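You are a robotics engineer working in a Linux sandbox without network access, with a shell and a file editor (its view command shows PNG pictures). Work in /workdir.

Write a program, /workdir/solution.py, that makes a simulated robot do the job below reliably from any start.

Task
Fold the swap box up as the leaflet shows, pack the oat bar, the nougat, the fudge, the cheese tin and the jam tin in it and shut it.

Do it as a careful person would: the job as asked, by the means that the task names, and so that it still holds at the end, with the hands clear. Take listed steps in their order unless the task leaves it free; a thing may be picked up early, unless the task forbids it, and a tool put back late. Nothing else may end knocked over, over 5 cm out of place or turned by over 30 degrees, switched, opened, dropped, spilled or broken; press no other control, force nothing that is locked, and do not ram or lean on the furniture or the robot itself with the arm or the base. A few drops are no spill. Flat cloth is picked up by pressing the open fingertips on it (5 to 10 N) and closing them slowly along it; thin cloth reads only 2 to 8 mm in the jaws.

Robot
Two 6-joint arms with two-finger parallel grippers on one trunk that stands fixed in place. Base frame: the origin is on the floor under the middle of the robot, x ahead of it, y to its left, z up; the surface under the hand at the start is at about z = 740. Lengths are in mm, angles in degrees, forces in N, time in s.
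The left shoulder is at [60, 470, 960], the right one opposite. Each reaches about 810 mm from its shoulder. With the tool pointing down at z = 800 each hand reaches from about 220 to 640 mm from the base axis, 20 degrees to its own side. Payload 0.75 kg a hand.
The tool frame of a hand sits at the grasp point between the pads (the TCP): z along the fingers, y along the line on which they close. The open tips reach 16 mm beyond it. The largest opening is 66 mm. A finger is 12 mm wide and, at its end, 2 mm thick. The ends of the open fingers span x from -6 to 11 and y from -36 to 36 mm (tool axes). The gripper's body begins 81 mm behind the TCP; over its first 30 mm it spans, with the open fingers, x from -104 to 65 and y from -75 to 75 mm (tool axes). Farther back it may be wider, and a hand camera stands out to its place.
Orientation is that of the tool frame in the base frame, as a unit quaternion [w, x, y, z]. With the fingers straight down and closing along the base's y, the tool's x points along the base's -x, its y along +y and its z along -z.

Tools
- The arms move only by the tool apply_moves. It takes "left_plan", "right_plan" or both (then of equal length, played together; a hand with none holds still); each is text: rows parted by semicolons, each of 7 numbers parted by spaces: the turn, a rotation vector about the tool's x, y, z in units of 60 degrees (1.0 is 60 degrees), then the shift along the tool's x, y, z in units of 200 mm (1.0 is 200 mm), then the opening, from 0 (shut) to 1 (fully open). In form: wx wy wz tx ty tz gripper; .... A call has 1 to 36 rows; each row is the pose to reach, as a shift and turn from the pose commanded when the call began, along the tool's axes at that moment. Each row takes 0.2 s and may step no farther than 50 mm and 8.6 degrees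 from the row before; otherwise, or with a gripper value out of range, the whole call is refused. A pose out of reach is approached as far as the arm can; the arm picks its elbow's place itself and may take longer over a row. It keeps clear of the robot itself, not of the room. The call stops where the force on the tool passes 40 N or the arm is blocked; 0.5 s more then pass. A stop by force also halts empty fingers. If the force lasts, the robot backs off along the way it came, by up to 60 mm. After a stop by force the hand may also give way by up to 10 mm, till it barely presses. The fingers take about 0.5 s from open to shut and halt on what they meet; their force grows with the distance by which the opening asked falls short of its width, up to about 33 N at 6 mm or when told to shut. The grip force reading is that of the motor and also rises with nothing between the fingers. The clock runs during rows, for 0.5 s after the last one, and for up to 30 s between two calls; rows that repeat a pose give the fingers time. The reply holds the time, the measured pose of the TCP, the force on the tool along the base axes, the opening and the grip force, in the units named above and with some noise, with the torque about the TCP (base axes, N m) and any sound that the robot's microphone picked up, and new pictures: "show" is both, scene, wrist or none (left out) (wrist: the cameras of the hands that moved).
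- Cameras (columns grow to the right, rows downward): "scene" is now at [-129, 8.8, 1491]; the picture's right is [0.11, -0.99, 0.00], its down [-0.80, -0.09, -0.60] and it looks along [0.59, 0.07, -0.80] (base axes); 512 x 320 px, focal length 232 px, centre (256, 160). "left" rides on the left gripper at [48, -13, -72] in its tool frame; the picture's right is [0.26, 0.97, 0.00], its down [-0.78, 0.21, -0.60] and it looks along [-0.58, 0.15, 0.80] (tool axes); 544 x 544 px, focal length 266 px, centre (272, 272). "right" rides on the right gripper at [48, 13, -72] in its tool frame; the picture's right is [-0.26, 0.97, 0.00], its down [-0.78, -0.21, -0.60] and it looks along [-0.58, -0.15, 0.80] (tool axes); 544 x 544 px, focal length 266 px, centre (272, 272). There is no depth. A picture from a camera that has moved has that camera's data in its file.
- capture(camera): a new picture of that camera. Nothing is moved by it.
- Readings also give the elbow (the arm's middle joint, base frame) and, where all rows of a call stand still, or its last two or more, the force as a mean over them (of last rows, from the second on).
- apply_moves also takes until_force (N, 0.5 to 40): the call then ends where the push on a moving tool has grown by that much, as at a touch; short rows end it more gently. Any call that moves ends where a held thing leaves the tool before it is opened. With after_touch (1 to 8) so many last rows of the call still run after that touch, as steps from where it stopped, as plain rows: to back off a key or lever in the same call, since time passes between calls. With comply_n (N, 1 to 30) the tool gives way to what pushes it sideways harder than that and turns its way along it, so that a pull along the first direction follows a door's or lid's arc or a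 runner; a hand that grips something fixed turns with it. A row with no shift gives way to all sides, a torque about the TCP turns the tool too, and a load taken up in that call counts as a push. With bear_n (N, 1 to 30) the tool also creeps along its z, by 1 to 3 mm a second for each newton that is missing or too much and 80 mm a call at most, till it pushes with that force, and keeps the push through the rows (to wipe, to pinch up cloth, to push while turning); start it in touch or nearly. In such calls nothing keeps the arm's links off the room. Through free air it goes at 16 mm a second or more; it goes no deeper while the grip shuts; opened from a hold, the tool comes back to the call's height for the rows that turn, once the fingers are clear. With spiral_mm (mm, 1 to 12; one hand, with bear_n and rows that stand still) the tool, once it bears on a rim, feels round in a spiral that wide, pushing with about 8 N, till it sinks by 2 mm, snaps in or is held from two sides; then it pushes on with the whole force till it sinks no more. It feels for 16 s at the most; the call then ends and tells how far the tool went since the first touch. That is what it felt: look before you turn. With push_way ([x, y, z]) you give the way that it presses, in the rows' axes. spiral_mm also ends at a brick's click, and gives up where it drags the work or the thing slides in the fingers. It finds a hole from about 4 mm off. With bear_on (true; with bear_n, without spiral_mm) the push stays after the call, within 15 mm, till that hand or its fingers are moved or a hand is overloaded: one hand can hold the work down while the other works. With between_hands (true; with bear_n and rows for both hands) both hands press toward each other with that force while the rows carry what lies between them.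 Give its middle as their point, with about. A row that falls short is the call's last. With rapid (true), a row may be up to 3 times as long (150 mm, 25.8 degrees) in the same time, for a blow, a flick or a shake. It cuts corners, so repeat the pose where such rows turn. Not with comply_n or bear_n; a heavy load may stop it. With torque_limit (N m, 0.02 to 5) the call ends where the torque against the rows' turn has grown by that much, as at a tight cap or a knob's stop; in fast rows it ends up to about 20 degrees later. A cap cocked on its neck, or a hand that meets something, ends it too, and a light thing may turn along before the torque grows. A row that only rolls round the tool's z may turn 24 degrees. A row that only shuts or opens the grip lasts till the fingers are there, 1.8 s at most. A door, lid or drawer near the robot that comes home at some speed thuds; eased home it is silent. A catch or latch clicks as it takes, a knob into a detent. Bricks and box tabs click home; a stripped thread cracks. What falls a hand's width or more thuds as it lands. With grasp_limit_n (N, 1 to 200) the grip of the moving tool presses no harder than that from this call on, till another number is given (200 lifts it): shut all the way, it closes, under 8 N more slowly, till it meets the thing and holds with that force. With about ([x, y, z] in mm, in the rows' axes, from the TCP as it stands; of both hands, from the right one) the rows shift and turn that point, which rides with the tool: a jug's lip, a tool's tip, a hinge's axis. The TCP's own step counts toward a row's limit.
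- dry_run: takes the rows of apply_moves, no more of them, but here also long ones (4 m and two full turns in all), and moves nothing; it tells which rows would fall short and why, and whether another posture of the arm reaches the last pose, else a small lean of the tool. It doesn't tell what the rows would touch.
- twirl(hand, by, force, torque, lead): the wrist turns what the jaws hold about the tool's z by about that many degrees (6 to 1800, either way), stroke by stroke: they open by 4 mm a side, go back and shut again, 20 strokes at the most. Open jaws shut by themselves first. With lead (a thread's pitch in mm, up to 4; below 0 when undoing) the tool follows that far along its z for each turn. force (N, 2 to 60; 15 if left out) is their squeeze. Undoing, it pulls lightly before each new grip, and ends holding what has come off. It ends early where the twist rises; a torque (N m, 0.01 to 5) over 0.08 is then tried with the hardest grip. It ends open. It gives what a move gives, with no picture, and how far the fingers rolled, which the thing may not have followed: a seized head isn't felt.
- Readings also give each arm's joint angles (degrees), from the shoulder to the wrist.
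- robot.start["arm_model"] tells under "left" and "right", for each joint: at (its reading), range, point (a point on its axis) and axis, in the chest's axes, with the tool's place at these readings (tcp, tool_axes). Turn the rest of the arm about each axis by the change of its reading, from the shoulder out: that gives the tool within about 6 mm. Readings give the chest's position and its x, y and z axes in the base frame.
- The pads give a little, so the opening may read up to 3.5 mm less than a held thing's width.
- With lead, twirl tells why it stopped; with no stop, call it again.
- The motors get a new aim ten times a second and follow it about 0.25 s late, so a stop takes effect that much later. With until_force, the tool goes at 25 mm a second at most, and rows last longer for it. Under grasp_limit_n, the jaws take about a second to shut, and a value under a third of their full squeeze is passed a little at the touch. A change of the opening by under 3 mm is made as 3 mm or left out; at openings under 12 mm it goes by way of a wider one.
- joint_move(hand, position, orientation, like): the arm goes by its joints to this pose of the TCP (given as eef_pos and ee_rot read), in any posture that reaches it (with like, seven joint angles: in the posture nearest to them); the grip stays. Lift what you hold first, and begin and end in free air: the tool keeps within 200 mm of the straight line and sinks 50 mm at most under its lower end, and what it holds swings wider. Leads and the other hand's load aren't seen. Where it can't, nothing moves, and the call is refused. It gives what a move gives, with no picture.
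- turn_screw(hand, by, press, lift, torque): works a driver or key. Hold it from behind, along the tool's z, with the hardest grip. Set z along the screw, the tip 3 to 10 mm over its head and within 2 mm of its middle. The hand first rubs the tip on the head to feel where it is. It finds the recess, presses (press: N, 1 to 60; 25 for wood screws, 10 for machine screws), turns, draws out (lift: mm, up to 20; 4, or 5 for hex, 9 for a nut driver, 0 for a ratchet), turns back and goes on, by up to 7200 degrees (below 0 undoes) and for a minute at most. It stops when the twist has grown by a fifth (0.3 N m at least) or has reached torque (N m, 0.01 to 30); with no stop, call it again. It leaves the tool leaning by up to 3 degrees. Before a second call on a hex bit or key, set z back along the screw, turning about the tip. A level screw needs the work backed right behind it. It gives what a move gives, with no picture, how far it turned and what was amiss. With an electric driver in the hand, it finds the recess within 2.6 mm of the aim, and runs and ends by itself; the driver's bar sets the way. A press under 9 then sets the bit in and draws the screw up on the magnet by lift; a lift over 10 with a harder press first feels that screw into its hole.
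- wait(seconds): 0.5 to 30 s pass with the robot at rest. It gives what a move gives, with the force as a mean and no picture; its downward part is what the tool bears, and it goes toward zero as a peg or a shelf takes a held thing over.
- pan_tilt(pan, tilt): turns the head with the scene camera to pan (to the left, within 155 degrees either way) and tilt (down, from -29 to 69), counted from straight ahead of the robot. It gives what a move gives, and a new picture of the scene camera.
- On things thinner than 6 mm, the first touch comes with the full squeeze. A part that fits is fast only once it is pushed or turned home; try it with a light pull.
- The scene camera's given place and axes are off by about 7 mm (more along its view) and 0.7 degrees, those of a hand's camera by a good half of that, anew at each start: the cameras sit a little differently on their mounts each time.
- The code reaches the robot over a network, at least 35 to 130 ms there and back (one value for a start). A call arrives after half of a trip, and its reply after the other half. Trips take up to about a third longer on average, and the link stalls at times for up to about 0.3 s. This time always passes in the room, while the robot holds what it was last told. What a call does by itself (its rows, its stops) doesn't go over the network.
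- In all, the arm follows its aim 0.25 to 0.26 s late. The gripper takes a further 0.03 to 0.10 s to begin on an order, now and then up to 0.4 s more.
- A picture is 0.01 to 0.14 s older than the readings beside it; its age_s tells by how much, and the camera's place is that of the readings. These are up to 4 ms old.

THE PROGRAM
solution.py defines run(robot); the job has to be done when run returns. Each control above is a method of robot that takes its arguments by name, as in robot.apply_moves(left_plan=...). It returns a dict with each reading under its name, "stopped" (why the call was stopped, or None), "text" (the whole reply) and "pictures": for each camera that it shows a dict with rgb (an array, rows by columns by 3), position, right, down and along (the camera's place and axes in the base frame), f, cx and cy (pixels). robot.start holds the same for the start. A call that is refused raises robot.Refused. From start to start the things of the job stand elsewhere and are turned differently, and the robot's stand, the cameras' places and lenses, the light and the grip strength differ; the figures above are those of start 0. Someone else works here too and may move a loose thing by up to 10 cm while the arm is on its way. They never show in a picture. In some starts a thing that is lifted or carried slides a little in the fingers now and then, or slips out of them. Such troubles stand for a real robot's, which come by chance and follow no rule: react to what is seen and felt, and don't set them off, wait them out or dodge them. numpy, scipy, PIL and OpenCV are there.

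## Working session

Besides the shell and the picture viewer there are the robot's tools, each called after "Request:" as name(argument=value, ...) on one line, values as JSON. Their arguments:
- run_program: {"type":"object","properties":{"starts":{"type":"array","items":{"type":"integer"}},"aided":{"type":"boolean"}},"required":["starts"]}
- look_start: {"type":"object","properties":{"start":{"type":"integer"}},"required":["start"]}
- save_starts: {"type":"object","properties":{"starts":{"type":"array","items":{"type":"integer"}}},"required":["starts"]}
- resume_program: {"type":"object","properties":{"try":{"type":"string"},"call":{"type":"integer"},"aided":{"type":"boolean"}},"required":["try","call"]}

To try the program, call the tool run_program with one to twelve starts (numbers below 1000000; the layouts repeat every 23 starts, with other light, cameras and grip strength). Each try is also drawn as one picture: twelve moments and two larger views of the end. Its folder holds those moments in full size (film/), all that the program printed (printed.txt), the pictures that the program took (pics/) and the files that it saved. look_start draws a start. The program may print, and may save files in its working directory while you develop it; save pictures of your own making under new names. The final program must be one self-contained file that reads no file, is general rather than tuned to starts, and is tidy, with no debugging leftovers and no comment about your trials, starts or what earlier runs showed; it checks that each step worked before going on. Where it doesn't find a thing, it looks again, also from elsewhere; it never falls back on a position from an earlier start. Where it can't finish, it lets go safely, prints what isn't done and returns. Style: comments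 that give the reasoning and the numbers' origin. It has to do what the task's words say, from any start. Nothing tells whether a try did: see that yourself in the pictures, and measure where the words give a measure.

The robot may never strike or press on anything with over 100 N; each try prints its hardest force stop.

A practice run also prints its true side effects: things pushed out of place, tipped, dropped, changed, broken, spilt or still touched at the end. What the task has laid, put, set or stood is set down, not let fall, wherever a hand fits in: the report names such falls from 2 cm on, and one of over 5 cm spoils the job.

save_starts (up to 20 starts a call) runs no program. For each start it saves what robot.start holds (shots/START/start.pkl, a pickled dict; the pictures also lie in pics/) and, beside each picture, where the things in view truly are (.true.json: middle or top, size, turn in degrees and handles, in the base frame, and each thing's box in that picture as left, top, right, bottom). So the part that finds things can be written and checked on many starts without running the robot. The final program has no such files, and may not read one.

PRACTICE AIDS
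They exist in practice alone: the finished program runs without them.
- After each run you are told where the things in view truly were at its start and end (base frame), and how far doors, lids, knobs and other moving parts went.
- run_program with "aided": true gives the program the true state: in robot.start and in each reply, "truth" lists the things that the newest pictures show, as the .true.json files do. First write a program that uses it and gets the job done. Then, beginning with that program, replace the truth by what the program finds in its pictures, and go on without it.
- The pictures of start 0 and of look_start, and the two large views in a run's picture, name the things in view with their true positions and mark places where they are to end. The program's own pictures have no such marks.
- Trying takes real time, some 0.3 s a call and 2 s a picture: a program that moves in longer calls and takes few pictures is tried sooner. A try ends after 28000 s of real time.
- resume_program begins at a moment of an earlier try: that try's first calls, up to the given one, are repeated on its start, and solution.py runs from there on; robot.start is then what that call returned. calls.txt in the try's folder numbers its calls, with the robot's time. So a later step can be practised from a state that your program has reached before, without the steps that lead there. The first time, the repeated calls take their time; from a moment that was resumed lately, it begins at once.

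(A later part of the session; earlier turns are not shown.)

```bash
cd /workdir; ls; wc -l src/*.py
```

```text
__pycache__
arm.py
build.sh
chain.py
cn.py
ctl.py
ed.py
ev.py
eye.py
fake.py
fake2.py
final.py
fit.py
full.py
geo.py
hist.py
it0.py
it1.py
it2.py
job.py
lg.sh
lib.py
lidchain.py
lidh.py
mode.txt
model.py
mont.py
old
opt.py
pics
resume.txt
runs
shots
sm.sh
solution.py
src
start0
vis.py
vl.py
  100 src/dev.py
  439 src/p1.py
  558 src/p2.py
  319 src/p3.py
  663 src/p4.py
 2079 total
```

```bash
cd /workdir; cat src/p1.py
```

```text
"""Fold the swap box as the leaflet shows, pack the five things in it and shut it.

The program has three parts:
  * Arm moves a soft arm accurately, by allowing for its friction and its give.
  * View, fit and measure lay a jointed model of the box over the pictures. The
    flat blank also serves as the target on which arms and cameras are calibrated.
  * Job does the leaflet's steps. Each is a loop: look, act, look whether it worked.

Lengths are in mm, angles in degrees and forces in N.
"""
import re
from collections import namedtuple
from contextlib import suppress
from functools import partial
from itertools import product

import cv2
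import numpy as np
from scipy.spatial.transform import Rotation

X, Y, Z = np.eye(3)
TABLE = 740.0


class Trouble(Exception):
    """A move or a look has failed: the hands have to back off and look again."""


# ------------------------------------------------------------------- geometry

def sin(angle):
    return np.sin(np.radians(angle))


def cos(angle):
    return np.cos(np.radians(angle))


def bearing(x, y):
    return np.degrees(np.arctan2(y, x))


def norm(v):
    return np.linalg.norm(v, axis=-1)


def unit(v):
    return np.asarray(v, float) / norm(v)


def level(v):
    """The horizontal part of a vector."""
    return v * (X + Y)


def turned(vector):
    """The matrix of a rotation vector."""
    return cv2.Rodrigues(np.radians(np.array(vector, float)))[0]


def turn_of(matrix):
    """The rotation vector of a matrix."""
    return Rotation.from_matrix(matrix).as_rotvec(degrees=True)


def frame(fingers, jaws):
    """Tool axes from the way the fingers point and the line on which they close."""
    z = unit(fingers)
    y = unit(jaws - z * (jaws @ z))
    return np.c_[np.cross(y, z), y, z]


def leaning(tilt, heading, roll=0):
    """Tool axes with the fingertips leading by tilt toward heading.

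    At roll 0 the jaws are level and the hand's bulky side (-x) is on top.
    """
    ahead = turned(Z * heading)[:, 0]
    axes = frame(ahead * sin(tilt) - Z * cos(tilt), np.cross(Z, ahead))
    return axes @ turned(Z * roll)


# The TCP's place, the tool's axes and the opening. None leaves a part as it is.
Pose = namedtuple("Pose", "p R w", defaults=(None, None, None))
STAY = Pose()
OPEN = 66.0
TIP = 16.0      # from the TCP to the fingertips


def tip_at(point, axes, opening=0, finger=0):
    """The pose with one fingertip (1 or -1, by the tool's y) or their middle at point."""
    return Pose(point - axes @ [0, finger * opening / 2, TIP], axes, opening)


def moved(pose, shift):
    return pose._replace(p=pose.p + shift)


def between(a, b, step, turn):
    """Even steps from pose a to pose b. An order to shut is given at once."""
    swing = turn_of(a.R.T @ b.R)
    count = max(1, int(np.ceil(max(norm(b.p - a.p) / step, norm(swing) / turn))))
    return [Pose(a.p + (b.p - a.p) * k, a.R @ turned(swing * k),
                 a.w + (b.w - a.w) * k if b.w > 0 else 0)
            for k in np.arange(1, count + 1) / count]


# ------------------------------------------------------------------- the arms

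# From robot.start["arm_model"]. The joints are counted as waist, shoulder, elbow,
# forearm roll, wrist pitch and tool roll.
SIDE = {"left": 1, "right": -1}
SHOULDER = {hand: np.array([60.0, 470.0 * side, 960.0]) for hand, side in SIDE.items()}
UPPER_ARM, FOREARM, HAND = 305.94, 300.0, 200.0
CRANK = 11.31       # the elbow sits this far off the upper arm's zero line
LOWEST = np.array([-175, -104, 2, -175, -105, -175])
HIGHEST = np.array([175, 70, 178, 175, 126, 175])
# N m per radian, measured as the give of the tool under a known push.
STIFFNESS = np.array([60.0, 400, 400, 90, 150, 60])
# The front top edge (x, z) of the robot's own deck, as dry_run reports it.
DECK = (175.0, 833.0)


def chain(hand, q):
    """The joints' points and axes, the TCP and the tool's axes at joint angles q."""
    waist = turned(Z * q[0])
    upper = waist @ [sin(q[1] + CRANK), 0, cos(q[1] + CRANK)]
    elbow = SHOULDER[hand] + upper * UPPER_ARM
    fore = waist @ turned(Y * (q[1] + q[2] - 90))
    wrist = elbow + fore[:, 0] * FOREARM
    rolled = fore @ turned(X * q[3])
    end = rolled @ turned(Y * q[4]) @ turned(X * q[5])
    R = np.c_[-end[:, 2], end[:, 1], end[:, 0]]
    points = np.array([SHOULDER[hand]] * 2 + [elbow] + [wrist] * 3)
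    axes = np.array([Z, waist[:, 1], waist[:, 1], fore[:, 0], rolled[:, 1], R[:, 2]])
    return points, axes, wrist + R[:, 2] * HAND, R


def forward(hand, q):
    return chain(hand, q)[2:]


def jacobian(hand, q):
    """The TCP's shift (m) and turn (radians) for a radian of each joint."""
    points, axes, p, _ = chain(hand, q)
    return np.c_[np.cross(axes, p - points) / 1000, axes].T


def inverse(hand, p, R, near=None):
    """Joint angles with the elbow up and the wrist nearest to near, or None."""
    w = p - R[:, 2] * HAND - SHOULDER[hand]
    out, span = np.hypot(*w[:2]), norm(w)
    if not 60 < span < UPPER_ARM + FOREARM - 0.5:
        return None
    corner = (UPPER_ARM ** 2 + span ** 2 - FOREARM ** 2) / (2 * UPPER_ARM * span)
    upper = bearing(out, w[2]) + np.degrees(np.arccos(corner))
    fore = bearing(out - UPPER_ARM * cos(upper), w[2] - UPPER_ARM * sin(upper))
    waist, shoulder = bearing(*w[:2]), 90 - upper - CRANK
    end = (turned(Z * waist) @ turned(-Y * fore)).T @ np.c_[R[:, 2], R[:, 1], -R[:, 0]]
    wrist = Rotation.from_matrix(end).as_euler("XYX", degrees=True)
    if near is not None:
        both = np.array([wrist, wrist * [1, -1, 1] + [180, 0, 180]])
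        both += 360 * np.round((near[3:] - both) / 360) * [1, 0, 1]
        wrist = both[np.abs(both - near[3:]).sum(1).argmin()]
    return np.r_[waist, shoulder, 90 - shoulder - fore, wrist]


def spheres(hand, pose):
    """Middles and radii of spheres that cover fingers (the first ten), hand and forearm."""
    camera = -13 * SIDE[hand]
    rows = [(0, side * (pose.w / 2 + r * 0.45), z, r) for side in (-1, 1)
            for z, r in ((11, 5), (-3, 9), (-22, 15), (-45, 20), (-68, 18))]
    rows += [(0, y, -93, 16) for y in range(-60, 61, 20)]               # finger rail
    rows += [(0, 0, z, 36) for z in (-125, -150, -185, -215)]           # motors
    rows += [(-83, 0, -122, 29), (-52, 0, -135, 22)]                    # bulky side
    rows += [(52, camera, -80, 15), (30, camera, -85, 10)]              # camera
    rows = np.array(rows, float)
    middles, radii = pose.p + rows[:, :3] @ pose.R.T, rows[:, 3]
    q = inverse(hand, pose.p, pose.R)
    if q is None:
        return middles, radii
    elbow, wrist = chain(hand, q)[0][2:4]
    return np.r_[middles, np.linspace(wrist, elbow, 7)[1:]], np.r_[radii, [28] * 6]


def trailing(q, way, press):
    """How far each joint comes to rest beyond its command, by friction and sag.

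    way is 1 for a joint that last turned up and -1 for one that turned down. The
    figures are measured in free air. Those of shoulder and elbow grow with the
    weight that they carry, and a downward press of 22 N takes that weight off.
    """
    upper, fore = sin(q[1] + CRANK), sin(q[1] + q[2])
    up = np.array([-0.13, 0.2 + 0.1 * upper, -0.04, -0.23, -0.24, -0.23])
    down = np.array([0.12, 0.07 + 1.38 * upper + 1.13 * fore, 0.07 + 0.9 * fore,
                     0.23, 0.27, 0.25])
    down[1:3] = up[1:3] + (down - up)[1:3] * np.clip(1 - press / 22, 0, 1)
    return (up + down) / 2 + (up - down) / 2 * way


class Link:
    """The calls to the robot, its newest readings and the clicks that it has heard."""

    def __init__(self, robot):
        self.robot = robot
        self.last = robot.start
        self.clicks = 0

    def call(self, name, **arguments):
        try:
            self.last = getattr(self.robot, name)(**arguments)
        except self.robot.Refused as refusal:
            raise Trouble(f"{name} was refused: {refusal}") from None
        self.clicks += self.last["text"].count("click")
        return self.last

    def picture(self, camera):
        return self.robot.capture(camera=camera)["pictures"][camera]


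class Arm:
    """One arm, moved in calibrated coordinates.

    want is where the tool should be and load the force that it should exert there.
    command is what the robot has been told in order to bring that about.
    """

    def __init__(self, link, hand, lens):
        self.link, self.hand, self.lens = link, hand, lens
        self.other = None
        self.way = np.zeros(6)
        self.carrying = False
        self.reset()

    def reset(self):
        """After a stop the robot takes the measured pose for the commanded one."""
        self.want, self.command = self.pose, self.reading
        self.load = np.zeros(3)

    @property
    def reading(self):
        last = self.link.last
        axes = Rotation.from_quat(np.roll(last[f"{self.hand}_ee_rot"], -1)).as_matrix()
        return Pose(np.array(last[f"{self.hand}_eef_pos"], float), axes,
                    min(OPEN, last[f"{self.hand}_grip_width"]))

    @property
    def q(self):
        """The joint angles, worked out from the pose, which is read more finely."""
        side = -SIDE[self.hand]
        read = np.delete(self.link.last[f"{self.hand}_joint angles"], 2)
        q = inverse(self.hand, *self.reading[:2], read * [side, 1, 1, side, 1, side])
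        return read * [side, 1, 1, side, 1, side] if q is None else q

    @property
    def pose(self):
        p, R = forward(self.hand, self.q + self.lens.errors[:6])
        return Pose(p + self.lens.errors[6:9], R, self.reading.w)

    @property
    def pressing(self):
        return self.load[2] < -1

    def tip(self, finger=0):
        p, R, w = self.pose
        return p + R @ [0, finger * w / 2, TIP]

    def joints(self, pose, near=None):
        """The joint readings that put the tool at pose, or None."""
        offsets, shift = self.lens.errors[:6], self.lens.errors[6:9]
        q = inverse(self.hand, pose.p - shift, pose.R,
                    None if near is None else near + offsets)
        return None if q is None else q - offsets

    def gap(self, path):
        """The least room between this arm on a path and the other one."""
        theirs, sizes = spheres(self.other.hand, self.other.pose)
        return min((norm(mine[:, None] - theirs) - radii[:, None] - sizes).min()
                   for mine, radii in (spheres(self.hand, pose) for pose in path))

    def room(self, path):
        """The least margin on a path, in degrees or mm. Below 0 it can't be followed.

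        A joint needs 8 degrees to its stops for the offsets that go adds. The robot
        keeps about 14 mm between the hand and its deck, and judges by its readings.
        """
        q, least = None, np.inf
        for pose in path:
            q = self.joints(pose, q)
            if q is None:
                return -np.inf
            middles, radii = spheres(self.hand, Pose(*forward(self.hand, q), pose.w))
            deck = norm(np.maximum(middles[:, [0, 2]] - DECK, 0)) - radii
            least = min(least, *(q - LOWEST - 8), *(HIGHEST - q - 8), deck.min() - 14)
        return least

    def go(self, *poses, step=30, turn=7, load=None, **options):
        """Move through poses, at step mm and turn degrees a row, exerting load."""
        path = [self.want]
        for pose in poses or [STAY]:
            parts = (old if new is None else new for old, new in zip(path[-1], pose))
            path += between(path[-1], Pose(*parts), step, turn)
        load = self.load if load is None else load + np.zeros(3)
        # A sudden change of load would swing the arm into the 40 N stop.
        ramp = 3 if np.abs(load - self.load).max() > 3 else 1
        path = path[1:] + [path[-1]] * (ramp + 1 - len(path))
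        if self.gap(path) < min(0, self.gap([self.want]) - 2):
            raise Trouble("the hands would meet")

        q, way = self.joints(self.want, self.q), self.way
        rows, creep = [self.command], 0
        for i, pose in enumerate(path):
            before, q = q, self.joints(pose, q)
            if q is None or before is None:
                raise Trouble("a pose is out of reach")
            # A joint's friction has changed sides after 0.15 degrees of travel.
            way = np.clip(way + (q - before) / 0.15, -1, 1)
            force = self.load + (load - self.load) * min(1, (i + 1) / ramp)
            p, R = self._aim(q, way, force)
            if "bear_n" in options:     # the robot then sees to the height itself
                creep = p[2] - self._aim(q, way, np.r_[force[:2], self.load[2]])[0][2]
            rows += between(rows[-1], Pose(p - Z * creep, R, pose.w), 48, 8.4)
        self.want, self.load, self.way = path[-1], load, way
        self._send(rows[1:], options)
        if "bear_n" in options:
            self.command = moved(self.command, Z * creep)
            self.take_height()

    def _aim(self, q, way, force):
        """The command under which the arm rests at q and exerts force."""
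        give = np.degrees(jacobian(self.hand, q)[:3].T @ force / STIFFNESS)
        return forward(self.hand, q - trailing(q, way, -force[2]) + give)

    def _send(self, rows, options):
        stops = 0
        while rows:
            p, R, _ = self.command
            part = rows[:36]
            table = [np.r_[turn_of(R.T @ row.R) / 60, R.T @ (row.p - p) / 200,
                           np.clip(row.w / OPEN, 0, 1)] for row in part]
            options[f"{self.hand}_plan"] = ";".join(
                " ".join(f"{value:.5f}" for value in row) for row in table)
            if "bear_n" in options:
                options["push_way"] = list(R.T @ -Z)
            reply = self.link.call("apply_moves", **options)
            stops += bool(reply["stopped"])
            count = self._rows_done(reply, stops) or len(part)
            self.command, rows = part[count - 1], rows[count:]
            if reply["stopped"]:
                # Take up the path again, and the other hand's press, which a stop ends.
                self.command = self.reading._replace(w=self.command.w)
                rows = between(self.command, part[count - 1], 20, 5) + rows
                press = -self.other.load[2]
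                self.other.reset()
                if press > 1:
                    self.other.bear(press, settle=3, bear_on=True)

    def _rows_done(self, reply, stops):
        """The row at which a call has ended early for a harmless reason, if it has."""
        text, stopped = reply["text"], reply["stopped"]
        if stopped:
            # Card that springs out of the jaws is reported like a dropped thing, and
            # a hand that holds the box down can wedge itself as the box shifts.
            row = re.search(r"stopped in row (\d+)", text)
            sprung = "held thing left" in text and not self.carrying
            self.carrying &= "held thing left" not in text
            wedged = f"({self.other.hand} hand)" in stopped and self.other.pressing
            if row and (sprung or wedged) and stops < 3:
                return int(row[1])
            self.other.reset()
        elif "out of reach" in text:
            short = re.search(r"row (\d+):.*?short by ([\d.]+) mm and ([\d.]+) deg", text)
            if short and float(short[2]) < 4 and float(short[3]) < 7:
                return int(short[1])
        else:
            return None
        self.reset()
        raise Trouble(stopped or "a pose is out of reach")

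    def take_height(self):
        """Go on from the height at which the tool has come to rest."""
        shift = Z * (self.pose.p[2] - self.want.p[2])
        self.want, self.command = moved(self.want, shift), moved(self.command, shift)

    def by(self, shift, **options):
        self.go(Pose(self.want.p + shift), **options)

    def grip(self, opening, force=200):
        """Set the opening, and wait until the fingers are there or have met something."""
        self.go(Pose(w=opening), STAY, STAY, grasp_limit_n=force)
        for _ in range(5):
            width = self.pose.w
            if abs(width - opening) < 3:
                return
            self.go(STAY, STAY)
            if abs(self.pose.w - width) < 0.5:
                return

    def bear(self, press, *poses, side=0, settle=6, **options):
        """Press down with a known force, and push sideways with side."""
        self.go(*poses, *[STAY] * settle, load=side - Z * press, bear_n=press, **options)

    def land(self, press=4):
        """Creep down until the tool rests on something."""
        for settle in (9, 4, 4, 4, 4):
            height = self.pose.p[2]
            self.bear(press, settle=settle)
            if abs(self.pose.p[2] - height) < 0.3:
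                return

    def drive(self, *poses, within=4, most=25, **options):
        """Go, then lean on what resists, with up to most N, until the tool is there."""
        self.go(*poses, **options)
        for _ in range(3):
            short = self.want.p - self.pose.p
            if norm(short) < within:
                return
            J = jacobian(self.hand, self.q)[:3]
            force = self.load + 0.7 * np.linalg.solve(J / STIFFNESS @ J.T, short / 1000)
            self.go(load=force * min(1, most / norm(force)))

    def jump(self, pose):
        """Go through free air by the joints, so that the wrist can't wind up."""
        start, end = self.joints(self.want, self.q), self.joints(pose)
        if start is None or end is None:
            raise Trouble("a pose is out of reach")
        count = int(np.abs(end - start).max() / 15) + 1
        floor, path = min(pose.p[2], self.want.p[2]), []
        for q in np.linspace(start, end, count + 1)[1:]:
            p, R = forward(self.hand, q + self.lens.errors[:6])
            p = p + self.lens.errors[6:9]
            path.append(Pose(np.r_[p[:2], max(p[2], floor)], R, pose.w))
        self.go(*path, step=45, turn=8, load=0)
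        # Nothing is touched here, so what is missing is an error in command. Up to
        # 2 degrees of it are the wrist's own friction.
        slip = self.pose.R @ self.want.R.T
        slip = slip if norm(turn_of(slip)) > 2 else np.eye(3)
        p, R, w = self.command
        self.command = Pose(p + self.pose.p - self.want.p, slip @ R, w)
```

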